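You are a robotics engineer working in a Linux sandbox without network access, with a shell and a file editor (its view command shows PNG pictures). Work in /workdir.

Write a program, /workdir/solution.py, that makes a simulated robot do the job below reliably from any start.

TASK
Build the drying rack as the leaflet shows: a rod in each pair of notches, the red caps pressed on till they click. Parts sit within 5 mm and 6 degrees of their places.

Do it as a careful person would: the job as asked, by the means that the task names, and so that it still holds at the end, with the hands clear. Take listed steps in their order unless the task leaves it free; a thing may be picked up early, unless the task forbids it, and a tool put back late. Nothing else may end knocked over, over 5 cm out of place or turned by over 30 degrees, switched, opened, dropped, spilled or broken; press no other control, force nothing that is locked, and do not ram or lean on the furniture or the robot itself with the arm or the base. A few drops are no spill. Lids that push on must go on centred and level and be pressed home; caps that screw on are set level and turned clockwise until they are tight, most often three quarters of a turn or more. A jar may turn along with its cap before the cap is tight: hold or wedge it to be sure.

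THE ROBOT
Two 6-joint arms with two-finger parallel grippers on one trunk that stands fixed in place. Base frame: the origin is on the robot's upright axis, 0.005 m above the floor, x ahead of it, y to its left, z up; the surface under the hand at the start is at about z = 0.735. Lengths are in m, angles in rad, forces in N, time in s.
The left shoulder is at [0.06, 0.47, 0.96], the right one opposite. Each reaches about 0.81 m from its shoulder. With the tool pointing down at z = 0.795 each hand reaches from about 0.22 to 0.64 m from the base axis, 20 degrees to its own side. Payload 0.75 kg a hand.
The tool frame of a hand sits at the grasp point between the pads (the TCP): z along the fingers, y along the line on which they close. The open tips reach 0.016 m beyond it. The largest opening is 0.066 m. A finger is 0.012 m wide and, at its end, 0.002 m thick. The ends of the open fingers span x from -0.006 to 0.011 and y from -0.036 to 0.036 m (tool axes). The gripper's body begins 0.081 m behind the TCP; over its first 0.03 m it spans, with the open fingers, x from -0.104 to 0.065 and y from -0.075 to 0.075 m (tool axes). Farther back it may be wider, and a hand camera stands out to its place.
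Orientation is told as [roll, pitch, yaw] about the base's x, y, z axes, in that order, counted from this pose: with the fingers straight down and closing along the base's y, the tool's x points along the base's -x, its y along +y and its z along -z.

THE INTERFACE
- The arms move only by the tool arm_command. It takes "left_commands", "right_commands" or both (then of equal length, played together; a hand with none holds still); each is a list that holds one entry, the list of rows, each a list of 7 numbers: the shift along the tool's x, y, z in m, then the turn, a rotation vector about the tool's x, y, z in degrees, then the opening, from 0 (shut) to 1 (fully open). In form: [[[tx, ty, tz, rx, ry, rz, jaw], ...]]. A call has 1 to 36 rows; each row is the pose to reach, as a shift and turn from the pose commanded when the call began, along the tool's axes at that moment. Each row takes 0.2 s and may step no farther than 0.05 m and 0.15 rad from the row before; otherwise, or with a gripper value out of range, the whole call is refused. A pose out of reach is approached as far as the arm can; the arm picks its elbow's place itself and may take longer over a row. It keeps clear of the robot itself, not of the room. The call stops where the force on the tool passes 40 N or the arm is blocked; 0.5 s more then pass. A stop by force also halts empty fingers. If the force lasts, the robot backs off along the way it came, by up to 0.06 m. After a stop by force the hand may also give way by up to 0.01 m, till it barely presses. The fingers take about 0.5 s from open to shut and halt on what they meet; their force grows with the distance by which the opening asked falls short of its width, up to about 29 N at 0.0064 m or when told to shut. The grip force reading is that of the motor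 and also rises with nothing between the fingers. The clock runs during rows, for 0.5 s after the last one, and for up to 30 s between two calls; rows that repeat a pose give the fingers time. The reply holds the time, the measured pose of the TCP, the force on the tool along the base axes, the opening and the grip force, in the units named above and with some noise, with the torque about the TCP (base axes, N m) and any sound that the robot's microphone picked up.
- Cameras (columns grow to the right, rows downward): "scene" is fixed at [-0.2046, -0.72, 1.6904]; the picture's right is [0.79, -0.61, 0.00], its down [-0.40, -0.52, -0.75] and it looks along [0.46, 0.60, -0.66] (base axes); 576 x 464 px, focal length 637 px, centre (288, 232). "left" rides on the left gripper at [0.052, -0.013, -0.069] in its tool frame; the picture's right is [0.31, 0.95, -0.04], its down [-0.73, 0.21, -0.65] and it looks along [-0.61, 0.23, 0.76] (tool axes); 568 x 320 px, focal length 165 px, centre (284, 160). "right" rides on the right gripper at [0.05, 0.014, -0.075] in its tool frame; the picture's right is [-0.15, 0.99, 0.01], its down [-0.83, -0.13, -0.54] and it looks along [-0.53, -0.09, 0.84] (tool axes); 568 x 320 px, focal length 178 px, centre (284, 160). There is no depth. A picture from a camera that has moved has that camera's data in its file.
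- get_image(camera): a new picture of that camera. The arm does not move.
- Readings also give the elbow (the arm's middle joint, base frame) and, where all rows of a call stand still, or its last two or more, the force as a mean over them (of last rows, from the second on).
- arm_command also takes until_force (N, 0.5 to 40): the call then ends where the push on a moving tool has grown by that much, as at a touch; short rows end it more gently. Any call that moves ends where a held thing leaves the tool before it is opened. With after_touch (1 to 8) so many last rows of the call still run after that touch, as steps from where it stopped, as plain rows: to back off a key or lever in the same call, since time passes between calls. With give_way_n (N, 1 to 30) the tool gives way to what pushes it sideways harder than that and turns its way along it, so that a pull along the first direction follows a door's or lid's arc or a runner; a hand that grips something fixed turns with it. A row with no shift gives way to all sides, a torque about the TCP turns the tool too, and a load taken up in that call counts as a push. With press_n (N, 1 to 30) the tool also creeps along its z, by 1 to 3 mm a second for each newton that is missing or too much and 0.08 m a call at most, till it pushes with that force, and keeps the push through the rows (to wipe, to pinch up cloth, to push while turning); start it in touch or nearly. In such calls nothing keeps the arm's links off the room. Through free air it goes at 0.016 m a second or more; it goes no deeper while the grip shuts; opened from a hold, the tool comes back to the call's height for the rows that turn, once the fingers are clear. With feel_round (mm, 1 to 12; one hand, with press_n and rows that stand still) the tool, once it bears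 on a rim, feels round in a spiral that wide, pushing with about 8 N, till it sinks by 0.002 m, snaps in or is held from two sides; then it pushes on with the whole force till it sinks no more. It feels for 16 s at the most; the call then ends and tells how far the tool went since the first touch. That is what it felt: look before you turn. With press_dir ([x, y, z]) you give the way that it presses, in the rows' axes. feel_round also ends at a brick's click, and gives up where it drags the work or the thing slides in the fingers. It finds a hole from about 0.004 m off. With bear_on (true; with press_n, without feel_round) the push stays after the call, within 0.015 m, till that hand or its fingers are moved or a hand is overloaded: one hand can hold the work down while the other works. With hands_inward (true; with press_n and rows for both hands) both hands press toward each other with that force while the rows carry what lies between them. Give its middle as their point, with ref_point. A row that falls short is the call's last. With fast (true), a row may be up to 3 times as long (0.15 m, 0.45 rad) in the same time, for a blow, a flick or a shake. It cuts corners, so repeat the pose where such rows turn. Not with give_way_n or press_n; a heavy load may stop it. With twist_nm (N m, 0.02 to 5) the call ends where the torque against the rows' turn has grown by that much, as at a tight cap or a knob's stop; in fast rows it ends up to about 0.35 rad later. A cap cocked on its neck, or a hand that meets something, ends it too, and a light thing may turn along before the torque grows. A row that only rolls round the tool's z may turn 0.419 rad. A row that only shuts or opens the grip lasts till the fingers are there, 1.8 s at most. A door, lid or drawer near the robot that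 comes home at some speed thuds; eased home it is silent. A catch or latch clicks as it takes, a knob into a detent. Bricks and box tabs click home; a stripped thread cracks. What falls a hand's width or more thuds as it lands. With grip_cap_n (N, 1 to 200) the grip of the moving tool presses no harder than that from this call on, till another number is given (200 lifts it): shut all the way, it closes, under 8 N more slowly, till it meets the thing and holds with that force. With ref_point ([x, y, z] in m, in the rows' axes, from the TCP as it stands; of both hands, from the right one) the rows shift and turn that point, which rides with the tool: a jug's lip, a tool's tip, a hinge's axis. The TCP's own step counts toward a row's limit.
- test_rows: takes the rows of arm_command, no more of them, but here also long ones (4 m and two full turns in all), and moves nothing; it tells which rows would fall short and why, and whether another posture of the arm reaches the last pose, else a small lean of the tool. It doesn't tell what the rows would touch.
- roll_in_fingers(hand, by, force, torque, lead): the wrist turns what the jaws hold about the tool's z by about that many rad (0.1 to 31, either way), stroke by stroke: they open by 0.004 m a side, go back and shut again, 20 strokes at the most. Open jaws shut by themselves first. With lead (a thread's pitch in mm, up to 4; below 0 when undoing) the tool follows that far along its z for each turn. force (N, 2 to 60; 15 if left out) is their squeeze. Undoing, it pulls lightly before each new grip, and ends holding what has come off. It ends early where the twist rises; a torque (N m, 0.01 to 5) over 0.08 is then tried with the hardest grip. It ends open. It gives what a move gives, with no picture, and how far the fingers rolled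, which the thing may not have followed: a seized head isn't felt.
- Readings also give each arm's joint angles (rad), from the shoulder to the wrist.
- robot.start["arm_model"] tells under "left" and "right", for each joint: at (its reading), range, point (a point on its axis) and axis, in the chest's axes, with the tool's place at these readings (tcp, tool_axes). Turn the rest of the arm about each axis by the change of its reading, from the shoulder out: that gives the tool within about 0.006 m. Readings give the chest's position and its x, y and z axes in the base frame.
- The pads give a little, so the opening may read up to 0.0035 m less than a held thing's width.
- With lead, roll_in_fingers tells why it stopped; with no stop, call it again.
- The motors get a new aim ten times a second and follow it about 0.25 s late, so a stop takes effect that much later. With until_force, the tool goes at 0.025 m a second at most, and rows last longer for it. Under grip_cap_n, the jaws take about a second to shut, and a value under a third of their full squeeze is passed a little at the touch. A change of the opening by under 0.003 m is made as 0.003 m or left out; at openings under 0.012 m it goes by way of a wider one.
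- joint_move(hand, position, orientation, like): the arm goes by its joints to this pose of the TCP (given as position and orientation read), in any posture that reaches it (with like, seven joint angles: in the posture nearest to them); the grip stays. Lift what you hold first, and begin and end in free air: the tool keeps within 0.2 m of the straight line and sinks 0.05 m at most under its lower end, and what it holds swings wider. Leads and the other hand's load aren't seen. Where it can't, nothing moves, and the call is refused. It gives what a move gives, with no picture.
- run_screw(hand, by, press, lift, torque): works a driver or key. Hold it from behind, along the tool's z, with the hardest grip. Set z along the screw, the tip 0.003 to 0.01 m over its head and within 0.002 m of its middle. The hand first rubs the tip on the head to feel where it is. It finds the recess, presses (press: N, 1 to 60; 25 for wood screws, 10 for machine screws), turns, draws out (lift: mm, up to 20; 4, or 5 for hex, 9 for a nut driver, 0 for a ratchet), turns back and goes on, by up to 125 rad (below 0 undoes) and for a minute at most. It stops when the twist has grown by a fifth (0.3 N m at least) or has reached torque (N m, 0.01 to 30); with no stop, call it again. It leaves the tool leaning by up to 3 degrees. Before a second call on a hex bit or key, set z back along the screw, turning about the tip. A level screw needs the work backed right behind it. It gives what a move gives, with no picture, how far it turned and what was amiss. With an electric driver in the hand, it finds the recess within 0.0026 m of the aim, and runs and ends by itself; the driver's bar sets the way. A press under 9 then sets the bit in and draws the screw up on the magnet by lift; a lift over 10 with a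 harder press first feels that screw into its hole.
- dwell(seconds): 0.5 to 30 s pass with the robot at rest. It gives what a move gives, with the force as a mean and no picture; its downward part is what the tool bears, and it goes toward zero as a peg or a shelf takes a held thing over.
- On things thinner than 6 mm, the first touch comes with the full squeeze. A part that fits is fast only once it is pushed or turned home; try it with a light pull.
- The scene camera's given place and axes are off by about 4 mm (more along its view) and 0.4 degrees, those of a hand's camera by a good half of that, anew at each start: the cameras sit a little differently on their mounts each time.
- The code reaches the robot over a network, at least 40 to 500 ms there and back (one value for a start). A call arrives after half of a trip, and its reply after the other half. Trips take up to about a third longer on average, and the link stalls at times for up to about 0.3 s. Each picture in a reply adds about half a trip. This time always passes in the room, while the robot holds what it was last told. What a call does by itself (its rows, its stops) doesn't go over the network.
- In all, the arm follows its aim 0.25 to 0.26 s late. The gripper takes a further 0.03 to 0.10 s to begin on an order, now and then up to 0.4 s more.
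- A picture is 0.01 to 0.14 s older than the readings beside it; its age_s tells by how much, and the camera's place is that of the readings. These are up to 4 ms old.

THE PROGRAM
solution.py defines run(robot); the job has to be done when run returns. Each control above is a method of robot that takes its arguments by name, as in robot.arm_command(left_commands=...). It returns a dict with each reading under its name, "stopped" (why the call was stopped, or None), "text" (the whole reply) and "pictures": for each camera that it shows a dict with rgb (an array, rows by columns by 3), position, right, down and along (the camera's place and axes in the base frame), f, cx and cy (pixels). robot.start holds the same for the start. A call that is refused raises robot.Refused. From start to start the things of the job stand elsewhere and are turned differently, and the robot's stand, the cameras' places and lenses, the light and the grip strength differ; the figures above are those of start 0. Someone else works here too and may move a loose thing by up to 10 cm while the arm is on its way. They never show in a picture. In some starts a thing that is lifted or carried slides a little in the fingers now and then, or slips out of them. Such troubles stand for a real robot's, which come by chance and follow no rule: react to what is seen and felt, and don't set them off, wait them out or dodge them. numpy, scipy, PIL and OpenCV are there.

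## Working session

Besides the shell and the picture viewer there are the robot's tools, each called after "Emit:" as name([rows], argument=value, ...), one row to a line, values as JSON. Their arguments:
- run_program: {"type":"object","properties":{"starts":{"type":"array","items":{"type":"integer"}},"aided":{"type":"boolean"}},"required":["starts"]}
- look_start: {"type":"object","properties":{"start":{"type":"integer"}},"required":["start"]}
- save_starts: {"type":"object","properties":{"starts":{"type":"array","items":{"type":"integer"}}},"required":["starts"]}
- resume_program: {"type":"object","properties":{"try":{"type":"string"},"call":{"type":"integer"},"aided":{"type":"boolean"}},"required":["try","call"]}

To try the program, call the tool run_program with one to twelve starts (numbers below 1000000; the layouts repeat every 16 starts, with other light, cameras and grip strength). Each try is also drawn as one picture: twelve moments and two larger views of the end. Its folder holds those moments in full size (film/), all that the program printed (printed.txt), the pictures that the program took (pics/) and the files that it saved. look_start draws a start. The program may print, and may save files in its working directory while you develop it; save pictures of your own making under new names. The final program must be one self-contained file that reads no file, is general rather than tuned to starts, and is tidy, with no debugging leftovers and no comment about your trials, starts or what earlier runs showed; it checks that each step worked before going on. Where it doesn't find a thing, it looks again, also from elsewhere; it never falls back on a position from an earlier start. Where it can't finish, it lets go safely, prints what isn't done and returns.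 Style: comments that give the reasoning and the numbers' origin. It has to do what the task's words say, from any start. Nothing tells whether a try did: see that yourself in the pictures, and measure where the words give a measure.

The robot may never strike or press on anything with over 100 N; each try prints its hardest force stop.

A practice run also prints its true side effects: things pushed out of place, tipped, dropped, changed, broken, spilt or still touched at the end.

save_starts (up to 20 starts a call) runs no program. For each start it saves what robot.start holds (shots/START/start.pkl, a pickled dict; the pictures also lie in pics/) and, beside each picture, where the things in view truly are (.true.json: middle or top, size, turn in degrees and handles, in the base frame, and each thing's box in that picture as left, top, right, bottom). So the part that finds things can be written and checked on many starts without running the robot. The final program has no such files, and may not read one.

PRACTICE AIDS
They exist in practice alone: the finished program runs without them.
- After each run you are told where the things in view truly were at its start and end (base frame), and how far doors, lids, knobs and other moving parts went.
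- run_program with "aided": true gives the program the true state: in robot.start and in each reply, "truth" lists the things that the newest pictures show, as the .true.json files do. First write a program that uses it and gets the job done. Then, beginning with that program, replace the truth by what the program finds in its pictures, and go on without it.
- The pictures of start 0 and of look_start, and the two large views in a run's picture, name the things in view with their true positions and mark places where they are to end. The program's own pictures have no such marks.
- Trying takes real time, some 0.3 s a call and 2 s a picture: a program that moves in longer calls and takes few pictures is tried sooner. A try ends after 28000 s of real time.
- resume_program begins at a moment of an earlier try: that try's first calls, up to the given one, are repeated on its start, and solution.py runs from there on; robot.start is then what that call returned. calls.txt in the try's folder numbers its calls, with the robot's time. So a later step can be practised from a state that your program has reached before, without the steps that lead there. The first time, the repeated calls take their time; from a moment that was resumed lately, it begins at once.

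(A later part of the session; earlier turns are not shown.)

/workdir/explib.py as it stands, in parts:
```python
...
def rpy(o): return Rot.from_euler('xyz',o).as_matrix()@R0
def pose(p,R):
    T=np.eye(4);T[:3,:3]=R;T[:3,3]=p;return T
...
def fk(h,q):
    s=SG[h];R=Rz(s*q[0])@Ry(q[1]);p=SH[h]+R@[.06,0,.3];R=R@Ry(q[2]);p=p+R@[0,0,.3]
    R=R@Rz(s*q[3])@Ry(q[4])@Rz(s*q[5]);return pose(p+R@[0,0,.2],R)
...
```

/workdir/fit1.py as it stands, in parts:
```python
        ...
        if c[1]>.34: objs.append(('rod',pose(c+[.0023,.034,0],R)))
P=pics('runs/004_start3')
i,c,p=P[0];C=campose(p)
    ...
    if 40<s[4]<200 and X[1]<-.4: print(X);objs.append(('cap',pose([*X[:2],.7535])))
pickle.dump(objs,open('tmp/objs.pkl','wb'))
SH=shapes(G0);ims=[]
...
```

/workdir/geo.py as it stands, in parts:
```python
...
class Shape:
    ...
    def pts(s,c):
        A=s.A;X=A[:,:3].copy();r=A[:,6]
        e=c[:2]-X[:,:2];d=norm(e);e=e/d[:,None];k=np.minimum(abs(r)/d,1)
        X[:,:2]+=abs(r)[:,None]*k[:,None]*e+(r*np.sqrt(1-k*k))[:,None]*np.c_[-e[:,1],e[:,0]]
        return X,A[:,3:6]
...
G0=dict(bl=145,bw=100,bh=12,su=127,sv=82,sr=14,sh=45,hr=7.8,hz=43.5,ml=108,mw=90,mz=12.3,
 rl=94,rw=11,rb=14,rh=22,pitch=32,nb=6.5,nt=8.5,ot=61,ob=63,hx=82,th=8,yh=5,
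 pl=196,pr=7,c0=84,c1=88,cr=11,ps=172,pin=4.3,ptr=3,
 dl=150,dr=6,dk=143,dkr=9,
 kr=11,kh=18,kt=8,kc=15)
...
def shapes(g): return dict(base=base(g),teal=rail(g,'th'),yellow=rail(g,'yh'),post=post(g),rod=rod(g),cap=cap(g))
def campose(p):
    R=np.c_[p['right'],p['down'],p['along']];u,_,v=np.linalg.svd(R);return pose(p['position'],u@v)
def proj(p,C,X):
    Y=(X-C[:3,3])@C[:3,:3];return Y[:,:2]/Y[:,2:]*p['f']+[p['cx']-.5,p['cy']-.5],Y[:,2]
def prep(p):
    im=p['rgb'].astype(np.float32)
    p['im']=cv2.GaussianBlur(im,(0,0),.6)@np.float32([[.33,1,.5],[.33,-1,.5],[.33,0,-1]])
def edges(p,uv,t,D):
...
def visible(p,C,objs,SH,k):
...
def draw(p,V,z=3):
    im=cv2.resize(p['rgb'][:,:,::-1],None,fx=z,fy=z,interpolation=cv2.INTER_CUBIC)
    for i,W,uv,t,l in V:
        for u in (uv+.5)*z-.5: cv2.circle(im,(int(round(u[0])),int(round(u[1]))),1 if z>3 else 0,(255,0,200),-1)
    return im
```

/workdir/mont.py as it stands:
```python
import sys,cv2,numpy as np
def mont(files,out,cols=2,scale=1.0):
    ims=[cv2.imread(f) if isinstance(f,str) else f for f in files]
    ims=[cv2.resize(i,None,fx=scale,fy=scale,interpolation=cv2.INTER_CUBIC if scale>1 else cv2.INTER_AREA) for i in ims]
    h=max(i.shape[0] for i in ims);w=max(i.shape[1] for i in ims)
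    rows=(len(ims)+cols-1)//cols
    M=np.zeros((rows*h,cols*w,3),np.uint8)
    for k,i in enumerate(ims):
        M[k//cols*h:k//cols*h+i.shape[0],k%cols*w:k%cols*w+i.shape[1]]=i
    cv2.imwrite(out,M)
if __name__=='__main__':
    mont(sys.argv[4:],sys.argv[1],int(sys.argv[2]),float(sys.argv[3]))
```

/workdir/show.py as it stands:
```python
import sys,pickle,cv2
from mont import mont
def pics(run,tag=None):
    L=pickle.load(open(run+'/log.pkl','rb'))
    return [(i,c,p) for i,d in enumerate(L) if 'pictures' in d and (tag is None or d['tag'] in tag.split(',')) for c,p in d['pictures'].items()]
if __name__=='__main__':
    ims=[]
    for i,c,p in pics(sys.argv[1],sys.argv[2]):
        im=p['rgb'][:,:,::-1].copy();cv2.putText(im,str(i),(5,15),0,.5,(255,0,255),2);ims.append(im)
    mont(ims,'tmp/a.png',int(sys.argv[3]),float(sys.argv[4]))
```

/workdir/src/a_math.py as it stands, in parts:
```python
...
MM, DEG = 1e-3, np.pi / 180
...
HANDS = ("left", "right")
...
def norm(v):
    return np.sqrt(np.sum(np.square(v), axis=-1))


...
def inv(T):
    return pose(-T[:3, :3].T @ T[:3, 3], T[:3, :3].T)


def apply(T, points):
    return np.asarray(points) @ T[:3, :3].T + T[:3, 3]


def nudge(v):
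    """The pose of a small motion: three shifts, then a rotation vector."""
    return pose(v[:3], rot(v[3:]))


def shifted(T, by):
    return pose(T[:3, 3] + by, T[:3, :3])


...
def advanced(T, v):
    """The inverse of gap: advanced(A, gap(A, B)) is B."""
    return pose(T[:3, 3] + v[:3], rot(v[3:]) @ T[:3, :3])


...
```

View /workdir/tmp/a.png

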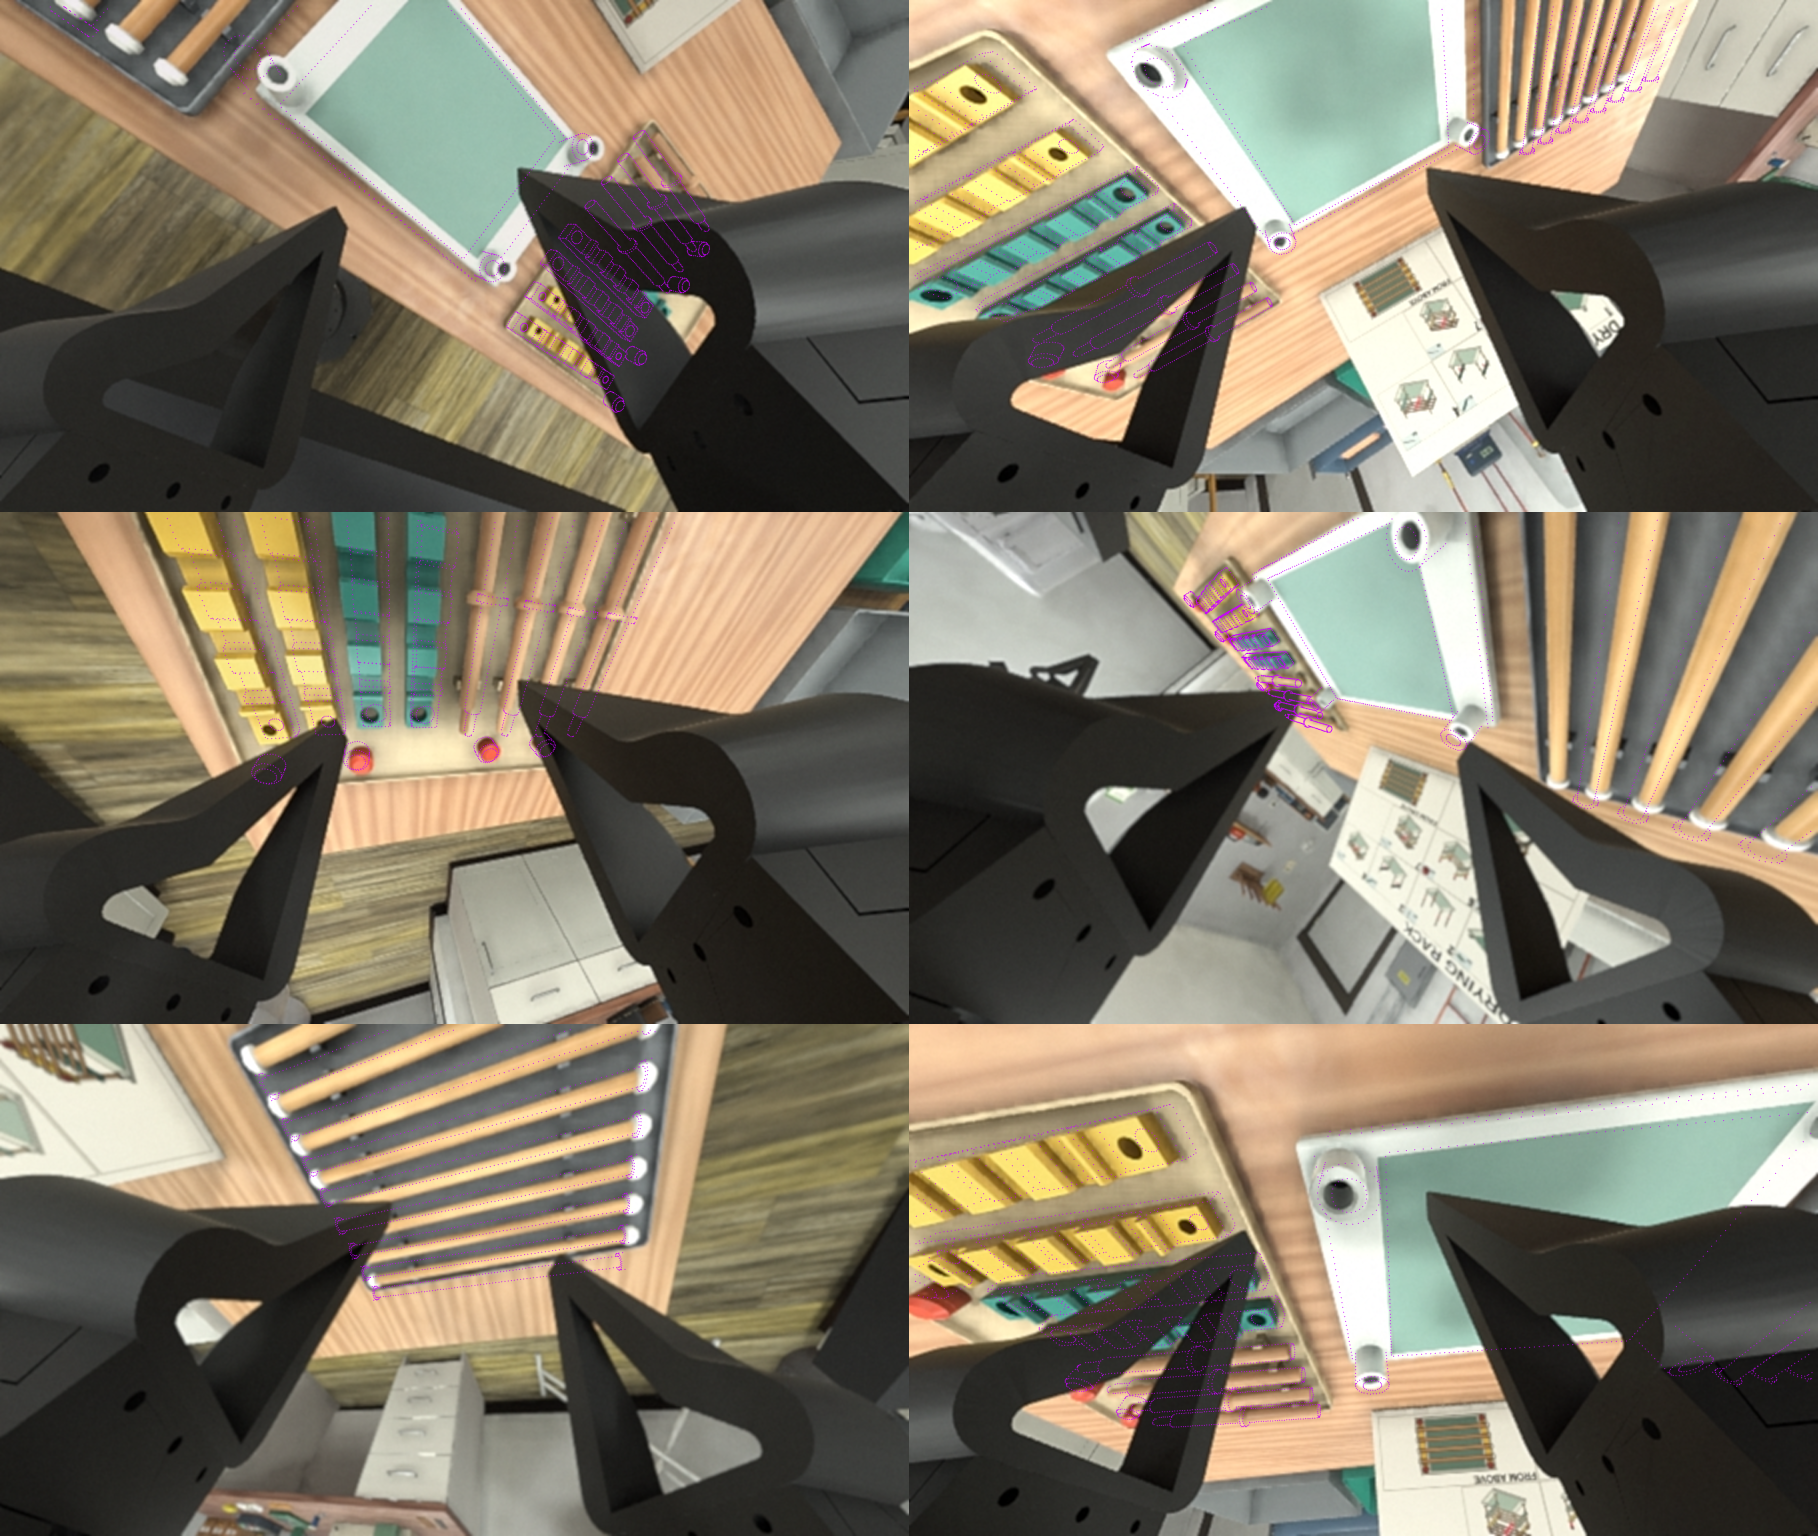

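```bash
cd /workdir; cat > fit2.py <<'E'
from geo import *
from show import pics,mont
import pickle,os,sys,time
k=.307/.29
np.set_printoptions(precision=1,suppress=True,linewidth=200)
def load():
    P=[]
    for run in('runs/004_start3','runs/002_start3'):
        L=pickle.load(open(run+'/log.pkl','rb'))
        for i,c,p in pics(run,'pic,base,tray,rods,sock'):
            if c=='scene' and i>3: continue
            j=i
            while 't' not in L[j]: j-=1
            p.update(cam=c,id=i,rd=L[j]);prep(p);p['C']=campose(p);P.append(p)
    for c in HANDS:
        m=np.percentile([p['rgb'].max(2) for p in P if p['cam']==c],75,axis=0)<105
        m=cv2.dilate(m.astype(np.uint8),np.ones((9,9)))>0
        m[200:]=True
        for p in P:
            if p['cam']==c: p['mask']=m
    return P
def omaps(p):
    im=p['im'];gx=cv2.Sobel(im,-1,1,0)/8;gy=cv2.Sobel(im,-1,0,1)/8
    a,b,c=(gx*gx).sum(2),(gx*gy).sum(2),(gy*gy).sum(2)
    th=.5*np.arctan2(2*b,a-c);m=np.sqrt(a+c);m=m/(m+12)
    return [m*np.cos(th-j*np.pi/8)**8 for j in range(8)]
def coarse(p,objs,SH):
    V=visible(p,p['C'],objs,SH,k);W,uv,t,l=[np.concatenate([v[j] for v in V]) for j in(1,2,3,4)]
    rng=np.random.default_rng(0);i=rng.choice(len(W),500,p=np.minimum(l,4)/np.minimum(l,4).sum());W,uv,t=W[i],uv[i],t[i]
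    J=np.stack([(proj(p,p['C']@nudge(e*.01),W)[0]-uv)*100 for e in np.diag([.005]*3+[.035]*3)])
    ch=np.round(np.arctan2(t[:,0],-t[:,1])/np.pi*8).astype(int)%8
    O=omaps(p);Z=rng.normal(size=(4000,6))
    for sg,sp in((3,.5),(2.5,.35),(2,.25),(1.5,.15),(1,.08),(.7,.04)):
        M=np.stack([cv2.GaussianBlur(o,(0,0),sg)-cv2.GaussianBlur(o,(0,0),3*sg+2) for o in O])*sg
        U=np.rint(uv+np.tensordot(Z,J,1)).astype(int)
        s=M[ch,U[...,1].clip(0,M.shape[1]-1),U[...,0].clip(0,M.shape[2]-1)].mean(1)
        B=Z[np.argsort(-s)[:60]];Z=np.repeat(B,40,0)+.6*(B[rng.integers(60,size=2400)]-B[rng.integers(60,size=2400)])*rng.random((2400,1))+rng.normal(size=(2400,6))*sp*.4
    p['C']=p['C']@nudge(B[0]*([.005]*3+[.035]*3))
def step(P,objs,g,D,free,fobj=True):
    SH=shapes(g);dS={n:shapes({**g,n:g[n]+.01}) for n in free}
    N=6*len(P)+6*len(objs)+len(free);H=np.zeros((N,N));b=np.zeros(N);res=[]
    for ip,p in enumerate(P):
        V=visible(p,p['C'],objs,SH,k);p['V']=V;rr=[]
        for io,((kind,T),(i,W,uv,t,l)) in enumerate(zip(objs,V)):
            if len(i)<3: continue
            n,off,st=edges(p,uv,t,D)
            gW=np.stack([((proj(p,p['C'],W+e*1e-5)[0]-uv)*n).sum(1)/1e-5 for e in np.eye(3)],1)
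            w=np.minimum(l/2,1)*st/(st+10)/(1+(off/(D/5))**2)**1.5
            c=apply(inv(T),p['C'][:3,3])/k/MM;X0=SH[kind].pts(c)[0][i]
            Jg=[(((dS[m][kind].pts(c)[0][i]-X0)*100*k*MM)@T[:3,:3].T*gW).sum(1) for m in free]
            J=np.column_stack([-gW,-np.cross(W-p['C'][:3,3],gW),gW,np.cross(W-T[:3,3],gW)]+Jg)
            ix=np.r_[6*ip:6*ip+6,6*len(P)+6*io:6*len(P)+6*io+6,N-len(free):N]
            H[np.ix_(ix,ix)]+=J.T@(J*w[:,None]);b[ix]+=J.T@(w*off);rr.append(np.c_[off,st,np.minimum(l/2,1)])
        rr=np.concatenate(rr);p['sup']=np.average((abs(rr[:,0])<.7)&(rr[:,1]>0),weights=rr[:,2])
    pr=[1/.01**2]*3+[1/.1**2]*3;pr=pr*len(P)
    for io,(kind,T) in enumerate(objs):
        pr+=[1e16]*6 if io==0 or not fobj else [1e5,1e5,1e16 if kind in('cap','teal','yellow') else 1e6,1e12,1e12,1e2]
    pr+=[.3]*len(free)
    d=np.linalg.solve(H+np.diag(pr),b)
    for ip,p in enumerate(P): p['C']=advanced(p['C'],d[6*ip:6*ip+6]);p['H']=H[6*ip:6*ip+6,6*ip:6*ip+6]
    for io,(kind,T) in enumerate(objs): objs[io]=(kind,advanced(T,d[6*len(P)+6*io:][:6]))
    for j,m in enumerate(free): g[m]+=d[N-len(free)+j]
if __name__=='__main__':
    P=load();objs=pickle.load(open('tmp/objs.pkl','rb'));g=dict(G0)
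    for rnd in range(2):
        for p in P: p['C']=campose(p);coarse(p,objs,shapes(g)) if p['cam']!='scene' else 0
        for D in(6,5,4): step(P,objs,g,D,[],False)
        for D in(6,6,5,5,4,4,3,3,3,2,2,2): step(P,objs,g,D,list(g))
        print({m:round(float(v),1) for m,v in g.items()});print([round(float(p['sup']),2) for p in P])
    pickle.dump((P,objs,g),open('tmp/fit.pkl','wb'))
    for kind,T in objs: print(kind,T[:3,3]*1e3)
E
time python3 fit2.py
```

```text
{'bl': 145.5, 'bw': 100.1, 'bh': 13.6, 'su': 125.7, 'sv': 82.4, 'sr': 13.2, 'sh': 42.6, 'hr': 6.7, 'hz': 43.5, 'ml': 105.3, 'mw': 88.2, 'mz': 15.0, 'rl': 94.3, 'rw': 11.0, 'rb': 12.4, 'rh': 20.7, 'pitch': 36.1, 'nb': 6.8, 'nt': 8.3, 'ot': 62.4, 'ob': 64.3, 'hx': 82.2, 'th': 7.2, 'yh': 4.7, 'pl': 196.6, 'pr': 6.9, 'c0': 86.2, 'c1': 90.4, 'cr': 10.8, 'ps': 170.5, 'pin': 4.4, 'ptr': 3.2, 'dl': 151.4, 'dr': 6.1, 'dk': 143.8, 'dkr': 8.3, 'kr': 10.8, 'kh': 15.6, 'kt': 10.1, 'kc': 14.9}
[0.83, 0.8, 0.87, 0.79, 0.82, 0.83, 0.77, 0.76, 0.78, 0.82, 0.92, 0.74, 0.8, 0.77, 0.84, 0.78, 0.87, 0.84, 0.84, 0.86, 0.89, 0.86, 0.74, 0.95, 0.92, 0.77, 0.86, 0.8, 0.77, 0.77, 0.79, 0.77, 0.82, 0.82, 0.83, 0.77, 0.72, 0.77, 0.58, 0.84, 0.78, 0.81, 0.89, 0.82, 0.82, 0.83, 0.8, 0.78, 0.83, 0.75, 0.81, 0.79, 0.7, 0.69, 0.72, 0.77, 0.65, 0.71]
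{'bl': 146.0, 'bw': 100.4, 'bh': 13.9, 'su': 126.0, 'sv': 82.6, 'sr': 13.2, 'sh': 42.9, 'hr': 6.7, 'hz': 43.5, 'ml': 105.6, 'mw': 88.5, 'mz': 15.3, 'rl': 94.7, 'rw': 11.1, 'rb': 12.6, 'rh': 20.8, 'pitch': 36.2, 'nb': 6.7, 'nt': 8.3, 'ot': 62.7, 'ob': 61.2, 'hx': 82.6, 'th': 7.2, 'yh': 4.7, 'pl': 197.3, 'pr': 6.9, 'c0': 86.4, 'c1': 90.7, 'cr': 10.8, 'ps': 170.9, 'pin': 4.4, 'ptr': 2.5, 'dl': 152.0, 'dr': 6.1, 'dk': 144.4, 'dkr': 8.2, 'kr': 10.8, 'kh': 15.0, 'kt': 10.9, 'kc': 14.9}
[0.84, 0.82, 0.85, 0.79, 0.84, 0.83, 0.69, 0.76, 0.78, 0.83, 0.92, 0.76, 0.8, 0.76, 0.68, 0.78, 0.89, 0.86, 0.85, 0.87, 0.9, 0.87, 0.8, 0.96, 0.93, 0.83, 0.88, 0.88, 0.81, 0.81, 0.83, 0.83, 0.87, 0.84, 0.89, 0.78, 0.73, 0.77, 0.71, 0.84, 0.78, 0.83, 0.87, 0.8, 0.8, 0.82, 0.81, 0.78, 0.86, 0.79, 0.84, 0.84, 0.81, 0.9, 0.76, 0.78, 0.81, 0.74]
base [481.  -98.  748.2]
post [ 643.5 -324.9  768.3]
post [ 603.1 -320.4  768.5]
post [ 562.6 -316.1  768.7]
post [ 522.3 -311.6  768.5]
teal [ 465.9 -407.3  753.5]
teal [ 422.6 -402.6  753.5]
rod [541.9 345.9 763.9]
rod [544.  376.9 760.7]
rod [538.9 311.  766.9]
rod [536.6 277.  767. ]
rod [533.9 243.1 767.1]
yellow [ 335.5 -405.3  753.5]
yellow [ 379.2 -406.3  753.5]
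rod [531.6 209.2 767. ]
rod [529.1 175.2 767. ]
rod [526.8 141.2 767. ]
cap [ 601.7 -551.7  753.5]
cap [ 531.7 -548.7  753.5]
cap [ 395.8 -538.7  753.5]
cap [ 309.1 -541.5  753.5]
real	2m31.747s
user	4m5.440s
sys	0m2.203s
```

```bash
cd /workdir; cat > fit3.py <<'E'
from fit2 import *
P,objs,g=pickle.load(open('tmp/fit.pkl','rb'))
P=[p for p in P if p['sup']>.72]
print([(p['id'],p['cam'][0],np.round(norm(gap(campose(p),p['C'])[:3])*1e3)) for p in P if norm(gap(campose(p),p['C'])[:3])>.02])
P=[p for p in P if norm(gap(campose(p),p['C'])[:3])<.025]
objs[7]=('rod',shifted(objs[9][1],[.0024,.034,0]));objs[8]=('rod',shifted(objs[9][1],[.0048,.068,0]))
g.update(sh=45,rh=22,bl=145,bw=100,rl=94,pl=196,dl=150,ot=65.5,ob=67,kh=19,kc=16,kt=8.5,bh=15,mz=16.5,rb=14)
for D in(4,4,3,3,3,3,2,2,2,2,2,2,2): step(P,objs,g,D,[m for m in g if m not in('sh','rh','rl','pl','hz')])
print({m:round(float(v),1) for m,v in g.items()});print([round(float(p['sup']),2) for p in P])
for kind,T in objs: print(kind,T[:3,3]*1e3)
pickle.dump((P,objs,g),open('tmp/fit3.pkl','wb'))
Q=P[-8:]+[p for p in P if p['id'] in(141,106)]
print([p['id'] for p in Q])
mont([draw(Q[j],Q[j]['V'],5)[y*5:y*5+500,x*5:x*5+1900] for j,x,y in((1,60,20),(2,10,20),(4,160,10),(-1,0,60))],'tmp/a.png',1,.9)
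E
time OMP_NUM_THREADS=1 python3 fit3.py
```

```text
[]
{'bl': 145.3, 'bw': 100.0, 'bh': 15.7, 'su': 125.4, 'sv': 82.2, 'sr': 13.1, 'sh': 45.0, 'hr': 6.7, 'hz': 43.5, 'ml': 105.2, 'mw': 88.1, 'mz': 17.2, 'rl': 94.0, 'rw': 11.0, 'rb': 13.6, 'rh': 22.0, 'pitch': 36.1, 'nb': 6.8, 'nt': 8.3, 'ot': 65.4, 'ob': 66.9, 'hx': 82.2, 'th': 7.2, 'yh': 4.7, 'pl': 196.0, 'pr': 6.9, 'c0': 86.0, 'c1': 90.2, 'cr': 10.7, 'ps': 169.9, 'pin': 4.4, 'ptr': 2.4, 'dl': 151.2, 'dr': 6.1, 'dk': 143.9, 'dkr': 8.0, 'kr': 10.7, 'kh': 19.6, 'kt': 7.1, 'kc': 15.3}
[0.85, 0.8, 0.84, 0.79, 0.83, 0.82, 0.74, 0.75, 0.83, 0.92, 0.75, 0.8, 0.76, 0.76, 0.88, 0.86, 0.84, 0.88, 0.91, 0.88, 0.85, 0.95, 0.91, 0.83, 0.88, 0.87, 0.8, 0.8, 0.82, 0.82, 0.86, 0.82, 0.88, 0.79, 0.73, 0.76, 0.82, 0.79, 0.81, 0.85, 0.8, 0.81, 0.81, 0.81, 0.77, 0.88, 0.83, 0.84, 0.83, 0.8, 0.89, 0.76, 0.78, 0.82, 0.72]
base [481.  -98.  748.2]
post [ 642.9 -324.   769.2]
post [ 603.  -319.6  769.6]
post [ 562.6 -315.2  769.8]
post [ 522.4 -310.9  769.6]
teal [ 466.4 -406.1  753.5]
teal [ 423.1 -401.4  753.5]
rod [541.5 344.  766.8]
rod [543.5 377.2 771.2]
rod [538.6 309.2 769.6]
rod [536.3 275.4 769.6]
rod [533.7 241.6 769.7]
yellow [ 336.3 -404.2  753.5]
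yellow [ 379.9 -405.1  753.5]
rod [531.4 207.8 769.5]
rod [529.  174.  769.4]
rod [526.7 140.1 769.4]
cap [ 601.8 -549.8  753.5]
cap [ 532.  -546.8  753.5]
cap [ 396.6 -537.2  753.5]
cap [ 309.7 -540.   753.5]
[1, 3, 5, 7, 9, 11, 13, 16, 106, 141]
real	0m49.494s
user	0m48.536s
sys	0m0.444s
```

View /workdir/tmp/a.png

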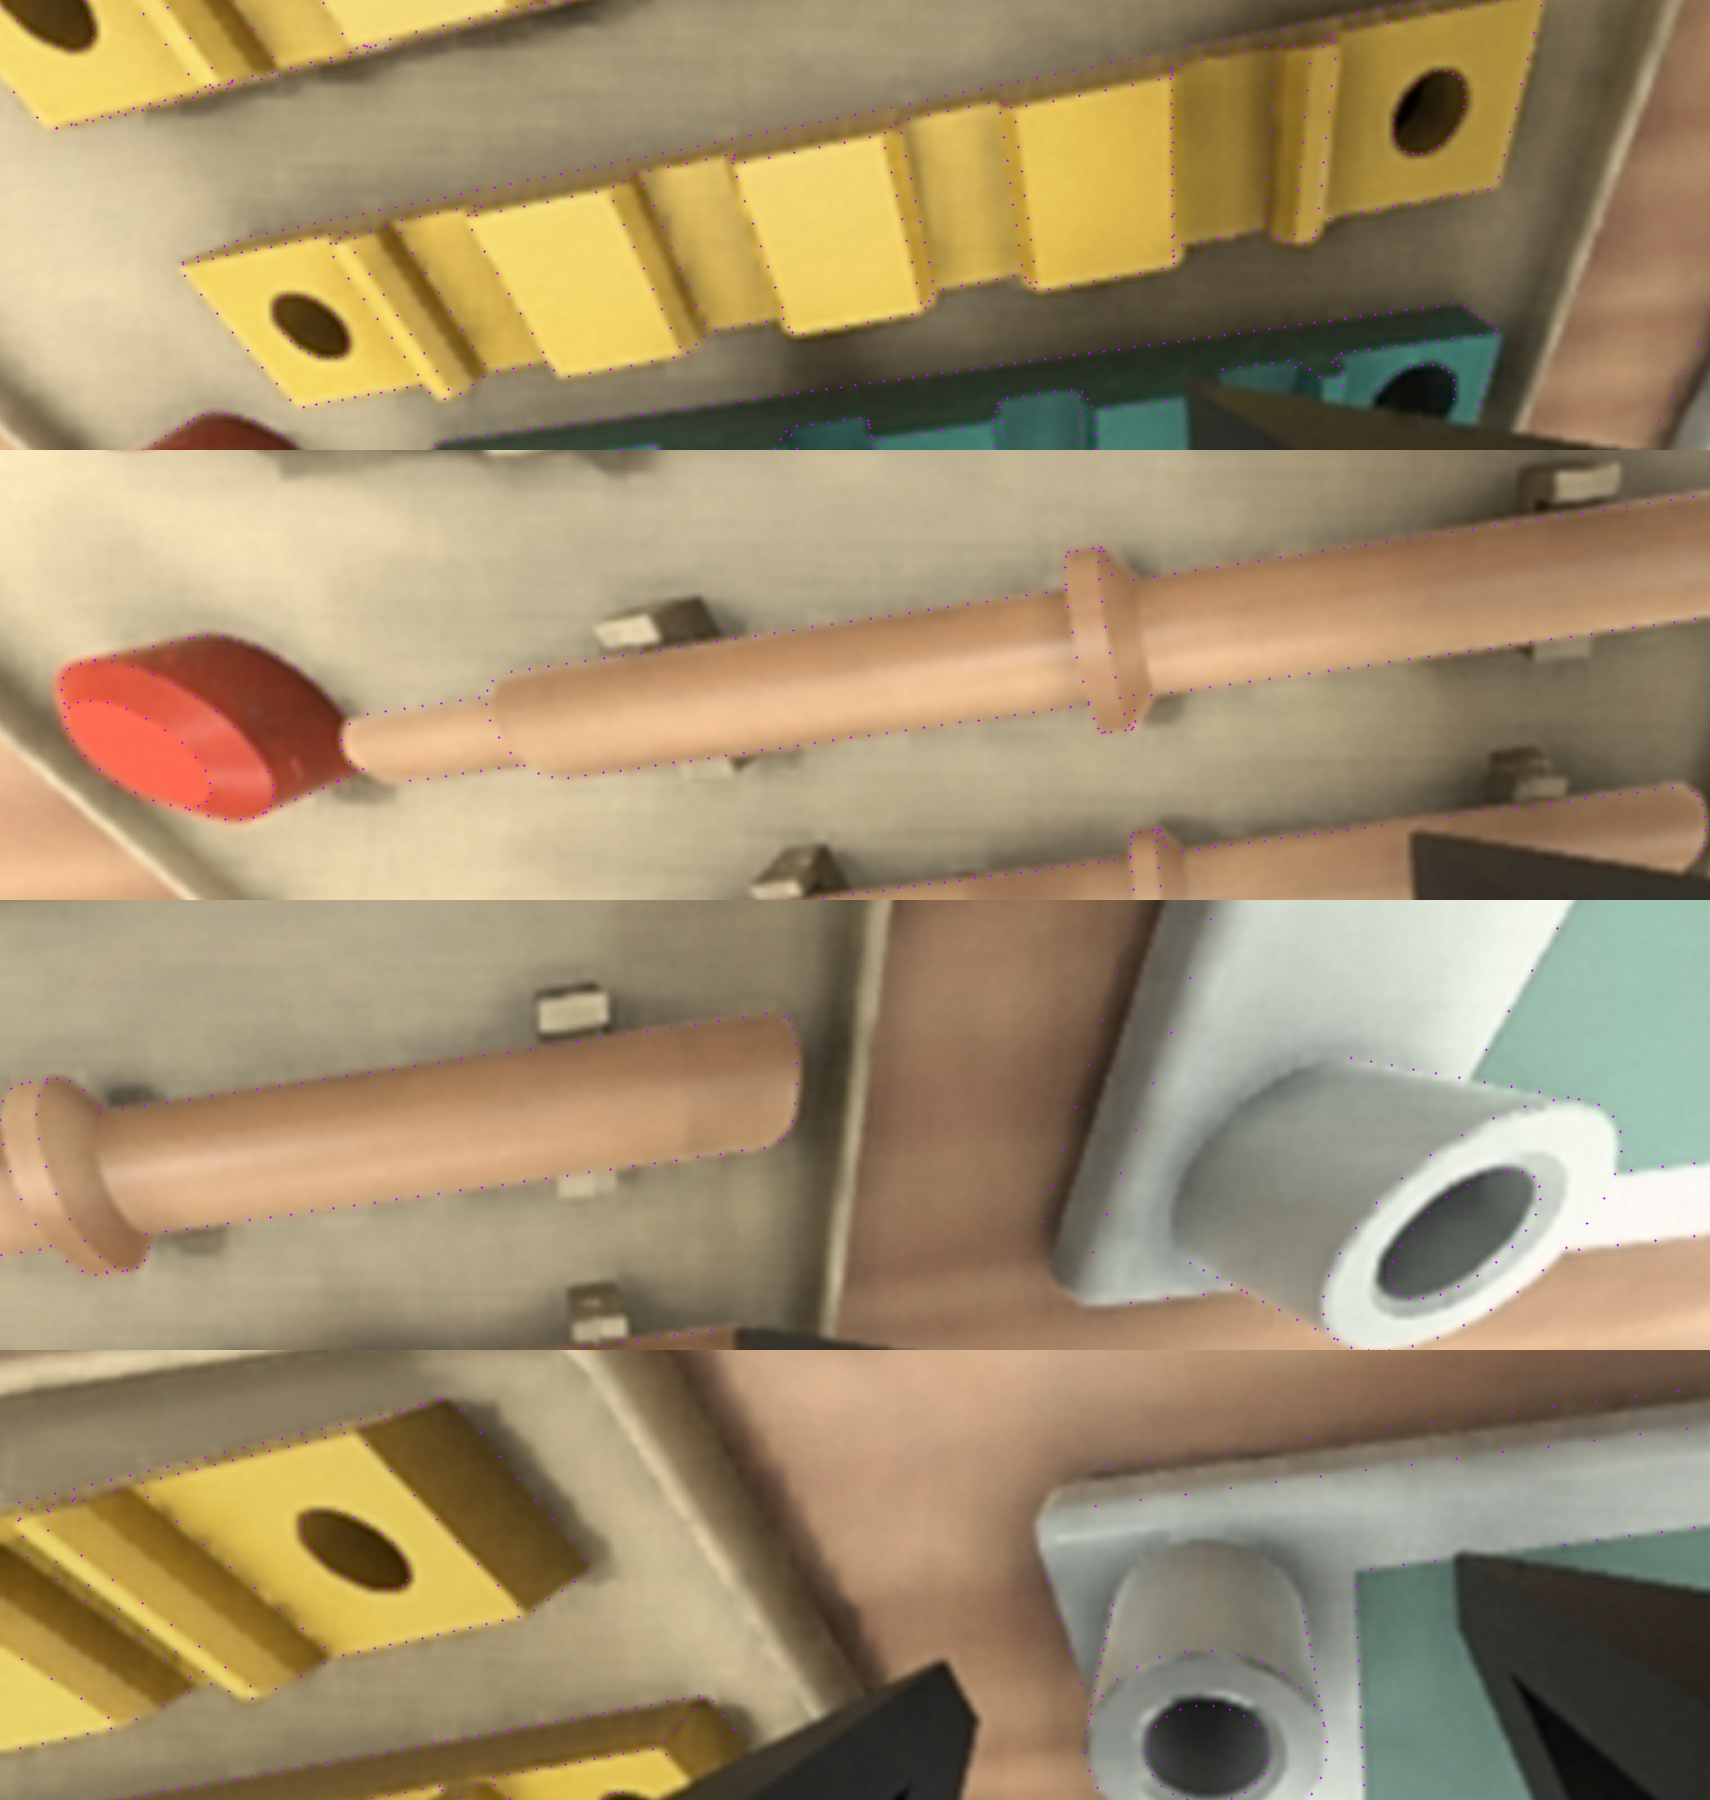

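```bash
cd /workdir; cat > fit4.py <<'E'
from fit2 import *
import explib as X
P,objs,g=pickle.load(open('tmp/fit3.pkl','rb'))
np.set_printoptions(precision=2)
for h in('right','left'):
    Q=[p for p in P if p['cam']==h]
    rows=[]
    for p in Q:
        rd=p['rd'];q=np.delete(rd[h+'_joint angles'],2);T=pose(rd[h+'_position'],X.rpy(rd[h+'_orientation']))
        M=inv(T)@campose(p);Tt=p['C']@inv(M);e=gap(T,Tt)
        J=np.stack([gap(X.fk(h,q),X.fk(h,q+d*1e-5))*1e5 for d in np.eye(6)],1)
        sd=np.sqrt(np.diag(np.linalg.inv(p['H'])))
        rows.append((q,T,e,J,M))
        print('%3d'%p['id'],q,'e mm',np.round(e[:3]*1e3,1),'deg',np.round(e[3:]/DEG,1),'dq',np.round(np.linalg.solve(J,e)/DEG,1),'sd %.1f'%(norm(sd[:3])*1e3),'fk %.1f'%(norm(gap(T,X.fk(h,q))[:3])*1e3))
    print(np.std([gap(rows[0][4],r[4]) for r in rows],0)*1e3)
    pickle.dump(rows,open(f'tmp/rows_{h}.pkl','wb'))
E
python3 fit4.py
```

```text
  5 [ 0.57  0.15  1.69  0.22  0.91 -2.7 ] e mm [-3.3  0.6  2.5] deg [ 1.3 -1.3 -1.9] dq [ 0.5 -1.7  2.3 -0.2 -2.9  2. ] sd 0.5 fk 0.9
  7 [ 1.08  0.18  1.79 -0.66  0.87 -2.58] e mm [-7.   4.   3.5] deg [ 3.1 -0.2  0.1] dq [ 0.7 -1.5  1.7 -0.3 -2.4  2.5] sd 1.1 fk 1.1
  9 [ 0.97  0.18  2.16 -1.33  0.41 -2.35] e mm [-10.3   5.4   2. ] deg [2.5 1.5 0.6] dq [ 0.7 -1.2  1.   0.5 -2.   1.5] sd 2.8 fk 1.0
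 11 [ 0.75  0.02  1.89 -0.09  0.75 -2.31] e mm [-4.8  2.7  3.7] deg [ 2.2 -1.1 -1.2] dq [ 0.8 -1.5  1.9 -0.6 -2.5  2.7] sd 0.5 fk 0.9
 13 [ 1.2   0.19  1.94 -0.95  0.85 -2.28] e mm [-9.   4.9  1.6] deg [3.  0.4 0.5] dq [ 0.9 -1.2  1.4 -0.4 -2.   2.7] sd 1.4 fk 0.8
 18 [ 0.6   0.3   1.46  0.15  1.1  -1.69] e mm [-3.4  3.4  2.8] deg [ 1.1 -1.2 -1.9] dq [ 0.7 -1.4  1.9 -0.4 -2.5  2.4] sd 1.1 fk 0.7
 20 [ 0.78  0.43  1.47 -0.09  0.97 -1.67] e mm [-5.6  4.8  2.6] deg [ 1.7 -1.4 -1.3] dq [ 1.  -1.5  2.3 -0.6 -2.8  2.9] sd 0.6 fk 0.8
 22 [ 0.78  0.17  1.6  -0.13  1.01 -1.61] e mm [-5.2  4.7  3.4] deg [ 1.8 -1.3 -1.3] dq [ 1.  -1.3  1.6 -0.7 -2.2  2.9] sd 1.0 fk 0.9
 24 [ 0.72  0.75  0.73 -0.02  1.63 -0.98] e mm [-3.9  6.   1.6] deg [ 1.  -1.5 -1.7] dq [ 0.8 -1.8  3.1 -0.3 -3.   2.5] sd 1.3 fk 0.8
 26 [ 0.72  0.56  1.27  0.01  1.14 -0.96] e mm [-4.2  5.8  2.2] deg [ 1.3 -1.3 -1.6] dq [ 0.9 -1.3  2.  -0.3 -2.6  2.5] sd 1.1 fk 0.8
 28 [ 0.84  0.43  1.52 -0.22  0.93 -0.84] e mm [-5.7  6.6  2.9] deg [ 2.  -1.2 -1. ] dq [ 1.  -1.1  1.6 -0.5 -2.3  2.8] sd 1.2 fk 0.9
 30 [ 0.66  0.54  1.15  0.08  1.32 -0.79] e mm [-3.3  5.2  2.3] deg [ 1.1 -1.2 -1.7] dq [ 0.7 -1.3  2.  -0.2 -2.5  2.3] sd 1.3 fk 0.7
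 34 [ 0.62 -0.07  1.97  0.19  0.75  0.19] e mm [-1.   3.9  5.5] deg [ 1.5 -0.7 -1.6] dq [ 0.7 -0.8  0.4 -0.2 -1.4  2.4] sd 0.6 fk 0.3
 36 [0.6  0.19 1.62 0.21 1.   0.74] e mm [0.5 3.3 4. ] deg [ 1.3 -0.9 -1.7] dq [ 0.3 -0.8  0.7  0.1 -1.7  1.8] sd 0.7 fk 0.8
 38 [ 0.87  0.35  1.26 -0.15  1.34  1.03] e mm [-1.2  6.   3.9] deg [ 2.1 -1.  -1.3] dq [ 0.5 -0.7  0.5  0.2 -1.8  2. ] sd 0.6 fk 1.1
 40 [ 0.74  0.46  1.08 -0.    1.45  1.23] e mm [-0.5  4.3  3. ] deg [ 1.7 -1.2 -1.6] dq [ 0.3 -1.1  1.4  0.1 -2.4  1.9] sd 1.0 fk 0.9
 42 [ 0.82  0.17  1.81 -0.19  0.73  1.27] e mm [-2.   5.8  5.5] deg [ 2.4 -0.6 -0.9] dq [ 0.4 -0.8  0.6  0.4 -1.8  1.6] sd 0.7 fk 0.9
 44 [0.62 0.4  1.32 0.16 1.21 1.29] e mm [-0.   2.9  2.6] deg [ 1.4 -1.2 -1.8] dq [ 0.3 -1.1  1.5  0.2 -2.5  1.6] sd 1.3 fk 0.6
 46 [ 0.74  0.8   0.61 -0.02  1.71  1.4 ] e mm [-0.9  4.1  1.8] deg [ 1.5 -1.5 -1.7] dq [ 0.3 -2.3  3.9  0.1 -3.7  2.1] sd 1.0 fk 0.5
 48 [ 1.    0.24  2.09 -1.2   0.49  1.47] e mm [-10.6   9.1   1.8] deg [2.6 1.3 0.5] dq [ 1.1 -0.7  0.5  0.9 -1.6  1.4] sd 0.5 fk 1.2
 50 [0.69 0.58 1.28 0.03 1.11 2.08] e mm [-0.1  3.   2.3] deg [ 1.5 -1.3 -1.6] dq [ 0.2 -1.1  1.7  0.1 -2.6  1.8] sd 2.2 fk 0.6
 52 [ 0.82  0.51  1.43 -0.22  0.99  2.24] e mm [-1.5  4.5  3.6] deg [ 2.3 -1.1 -1. ] dq [ 0.3 -1.1  1.4  0.1 -2.5  1.9] sd 1.9 fk 0.8
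 55 [-0.08  0.09  2.22  0.59  0.55 -1.55] e mm [-2.4 -2.2  1.6] deg [-0.5 -0.9 -2. ] dq [ 0.3 -1.2  1.5 -0.4 -2.1  1.9] sd 0.3 fk 0.6
 57 [ 0.11  0.37  1.38 -0.01  1.48 -1.45] e mm [-2.6  1.6  0.1] deg [-0.4 -2.2 -1.6] dq [ 0.5 -2.   2.9 -0.5 -3.1  2.2] sd 0.9 fk 0.8
 59 [ 0.12  0.37  1.62  0.01  1.17 -0.61] e mm [0.2 2.2 0. ] deg [-0.  -1.8 -1.5] dq [ 0.4 -1.   1.6 -0.2 -2.4  2. ] sd 0.5 fk 1.0
 62 [-0.33 -0.25  2.77  1.75  0.52 -0.41] e mm [-7.3 -7.9 -2.5] deg [-0.1  1.5 -1.7] dq [-1.8 -1.2  0.7 -3.6 -0.7  3.6] sd 0.7 fk 1.0
 65 [ 0.22 -0.21  2.34 -0.2   0.58 -0.07] e mm [-0.2  3.8  4. ] deg [ 1.3 -1.5 -0.9] dq [ 0.5 -1.1  0.6 -0.  -1.1  1.8] sd 0.6 fk 0.8
 67 [-0.01  0.05  1.91  0.18  1.03  0.78] e mm [ 1.9 -2.2  1.4] deg [ 0.1 -1.5 -1.7] dq [-0.3 -0.8  0.9  0.  -1.8  1.2] sd 1.0 fk 0.6
 69 [ 0.25  0.09  2.01 -0.22  0.83  1.14] e mm [1.3 1.9 2.5] deg [ 1.2 -1.9 -1. ] dq [-0.  -0.9  1.   0.2 -2.   1.3] sd 0.7 fk 0.5
 71 [0.09 0.07 1.99 0.04 0.9  1.4 ] e mm [ 1.1 -1.6  2.1] deg [ 0.5 -1.9 -1.4] dq [-0.3 -1.1  1.2  0.2 -2.1  1. ] sd 0.8 fk 1.1
 73 [ 0.11 -0.21  2.27  0.03  0.67  2.  ] e mm [-0.1 -2.5  3.5] deg [ 0.9 -1.9 -1.3] dq [-0.6 -1.4  1.2  0.7 -1.9  0.3] sd 1.0 fk 0.7
 75 [-0.21 -0.21  2.38  0.65  0.62  2.8 ] e mm [-4.2 -6.   0.4] deg [-0.4 -0.9 -2.2] dq [-0.7 -1.5  1.7  0.2 -1.7  0.6] sd 0.5 fk 0.8
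139 [ 0.66  0.36  1.83 -0.01  0.97  0.67] e mm [-0.5  5.7  0.7] deg [ 1.2 -1.4 -1.5] dq [ 0.6 -0.6  0.8  0.2 -2.   2. ] sd 0.4 fk 0.8
141 [ 0.66  0.46  1.88 -0.01  0.79  0.67] e mm [-0.8  5.8  1.1] deg [ 1.4 -1.3 -1.4] dq [ 0.6 -0.6  0.9  0.4 -2.2  1.7] sd 0.5 fk 0.6
  1 [0.18 0.21 1.77 0.   1.17 0.18] e mm [1.1 1.4 0.4] deg [ 0.3 -1.8 -1.5] dq [ 0.2 -0.9  1.1 -0.1 -2.1  1.7] sd 0.6 fk 1.0
  3 [0.21 0.27 2.08 0.   0.79 0.21] e mm [1.  2.2 0.4] deg [ 0.4 -1.7 -1.4] dq [ 0.3 -0.7  1.1  0.1 -2.2  1.6] sd 0.3 fk 0.6
  5 [0.12 0.75 1.22 0.   1.18 0.12] e mm [1.2 1.8 0.3] deg [ 0.2 -1.7 -1.5] dq [ 0.2 -0.9  1.7 -0.  -2.5  1.7] sd 0.6 fk 0.7
  7 [-0.06  0.69  1.42  0.    1.06 -0.06] e mm [1.2 0.5 0.3] deg [-0.2 -2.  -1.5] dq [ 0.1 -1.1  1.9 -0.1 -2.9  1.6] sd 0.6 fk 0.7
  9 [0.22 0.69 1.37 0.   1.08 0.22] e mm [1.3 2.6 0.4] deg [ 0.3 -1.7 -1.5] dq [ 0.3 -0.8  1.4 -0.  -2.3  1.8] sd 0.4 fk 0.4
[0.25 0.19 0.21 0.95 1.03 0.72]
 80 [ 0.64  0.36  1.47  0.45  0.89 -1.78] e mm [-3.1  2.5  2.8] deg [-0.8 -1.5 -1.6] dq [-0.2 -1.3  1.9  1.3 -1.3 -3.3] sd 1.2 fk 1.3
 82 [ 0.74  0.06  2.08  0.67  0.31 -0.98] e mm [-4.6 -0.8  3.8] deg [ 0.1 -1.8 -1. ] dq [ 0.8 -1.1  1.  -0.1 -1.2 -1.2] sd 0.9 fk 0.7
 84 [ 0.54  0.36  1.73  0.93  0.73 -0.81] e mm [-3.  -1.   5.9] deg [-0.5 -2.1 -1. ] dq [ 0.4 -1.2  1.1  1.  -1.  -2.5] sd 0.7 fk 0.4
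 89 [ 0.72  0.33  1.39  0.28  1.04 -0.12] e mm [-5.1 -3.4  6.1] deg [-0.6 -1.1 -1.9] dq [ 0.5 -0.9  0.5  0.4 -0.4 -1.7] sd 0.8 fk 0.5
 91 [0.89 0.16 1.93 0.03 0.34 0.48] e mm [-4.1 -3.8  5.7] deg [ 0.2 -1.2 -1.3] dq [ 0.9 -0.6 -0.1 -1.6  0.   0.6] sd 0.5 fk 0.5
 93 [0.75 0.67 0.97 0.26 1.18 0.51] e mm [-3.4 -4.8  6.1] deg [-0.7 -0.8 -2. ] dq [ 0.4 -0.4 -0.3  0.5  0.  -1.8] sd 0.6 fk 0.7
 95 [0.87 0.62 1.13 0.04 0.99 1.38] e mm [-1.1 -5.6  6.2] deg [-0.3 -0.4 -2. ] dq [ 0.3  0.3 -1.6  0.6  0.9 -2. ] sd 1.0 fk 1.0
 98 [ 0.39  0.32  1.65  0.14  0.95 -0.89] e mm [-5.8 -1.5  2.7] deg [-0.4 -1.1 -1.8] dq [ 0.3 -1.5  2.   0.6 -1.4 -2. ] sd 1.0 fk 1.0
100 [ 0.76 -0.01  2.3  -1.01  0.47  0.6 ] e mm [-5.6 -2.2  0.2] deg [ 0.7 -0.  -1.4] dq [ 0.9 -0.6  0.6 -0.1  0.2 -0.7] sd 0.7 fk 0.9
102 [ 0.99  0.05  2.21 -1.02  0.78  1.44] e mm [-5.4 -4.4 -0.5] deg [ 0.8  0.7 -1.2] dq [ 1.   0.  -0.3  1.2  0.5 -1.8] sd 0.6 fk 0.4
104 [ 0.48  0.51  1.16 -0.01  1.43  1.46] e mm [-0.2 -0.8  3.1] deg [-1.8 -0.1 -2.3] dq [-0.6 -0.7  0.6  1.7 -0.8 -3. ] sd 1.6 fk 0.7
106 [0.45 0.63 1.12 0.03 1.42 2.14] e mm [0.3 0.4 2.5] deg [-1.8 -0.5 -2.3] dq [-0.6 -1.   1.2  1.3 -1.3 -3.1] sd 1.2 fk 0.7
 11 [1.01 1.01 0.26 0.   1.89 1.01] e mm [-4.3 -6.9  3.1] deg [-0.9  0.4 -2.6] dq [  0.5   7.8 -16.2   0.9   7.9  -1.9] sd 0.7 fk 0.7
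 13 [1.05 0.53 1.46 0.   1.18 1.04] e mm [-5.1 -8.3  2. ] deg [-0.7 -0.1 -2. ] dq [ 0.9  0.3 -0.9  0.3  0.  -1.2] sd 6.9 fk 0.8
 16 [ 0.99  0.95  0.25 -0.02  1.93  0.98] e mm [-2.9 -6.2  3.7] deg [-0.9  0.7 -2.6] dq [  0.2  11.2 -23.2   1.1  11.5  -2.3] sd 0.8 fk 0.6
[0.17 0.31 0.31 1.46 0.82 0.62]
```

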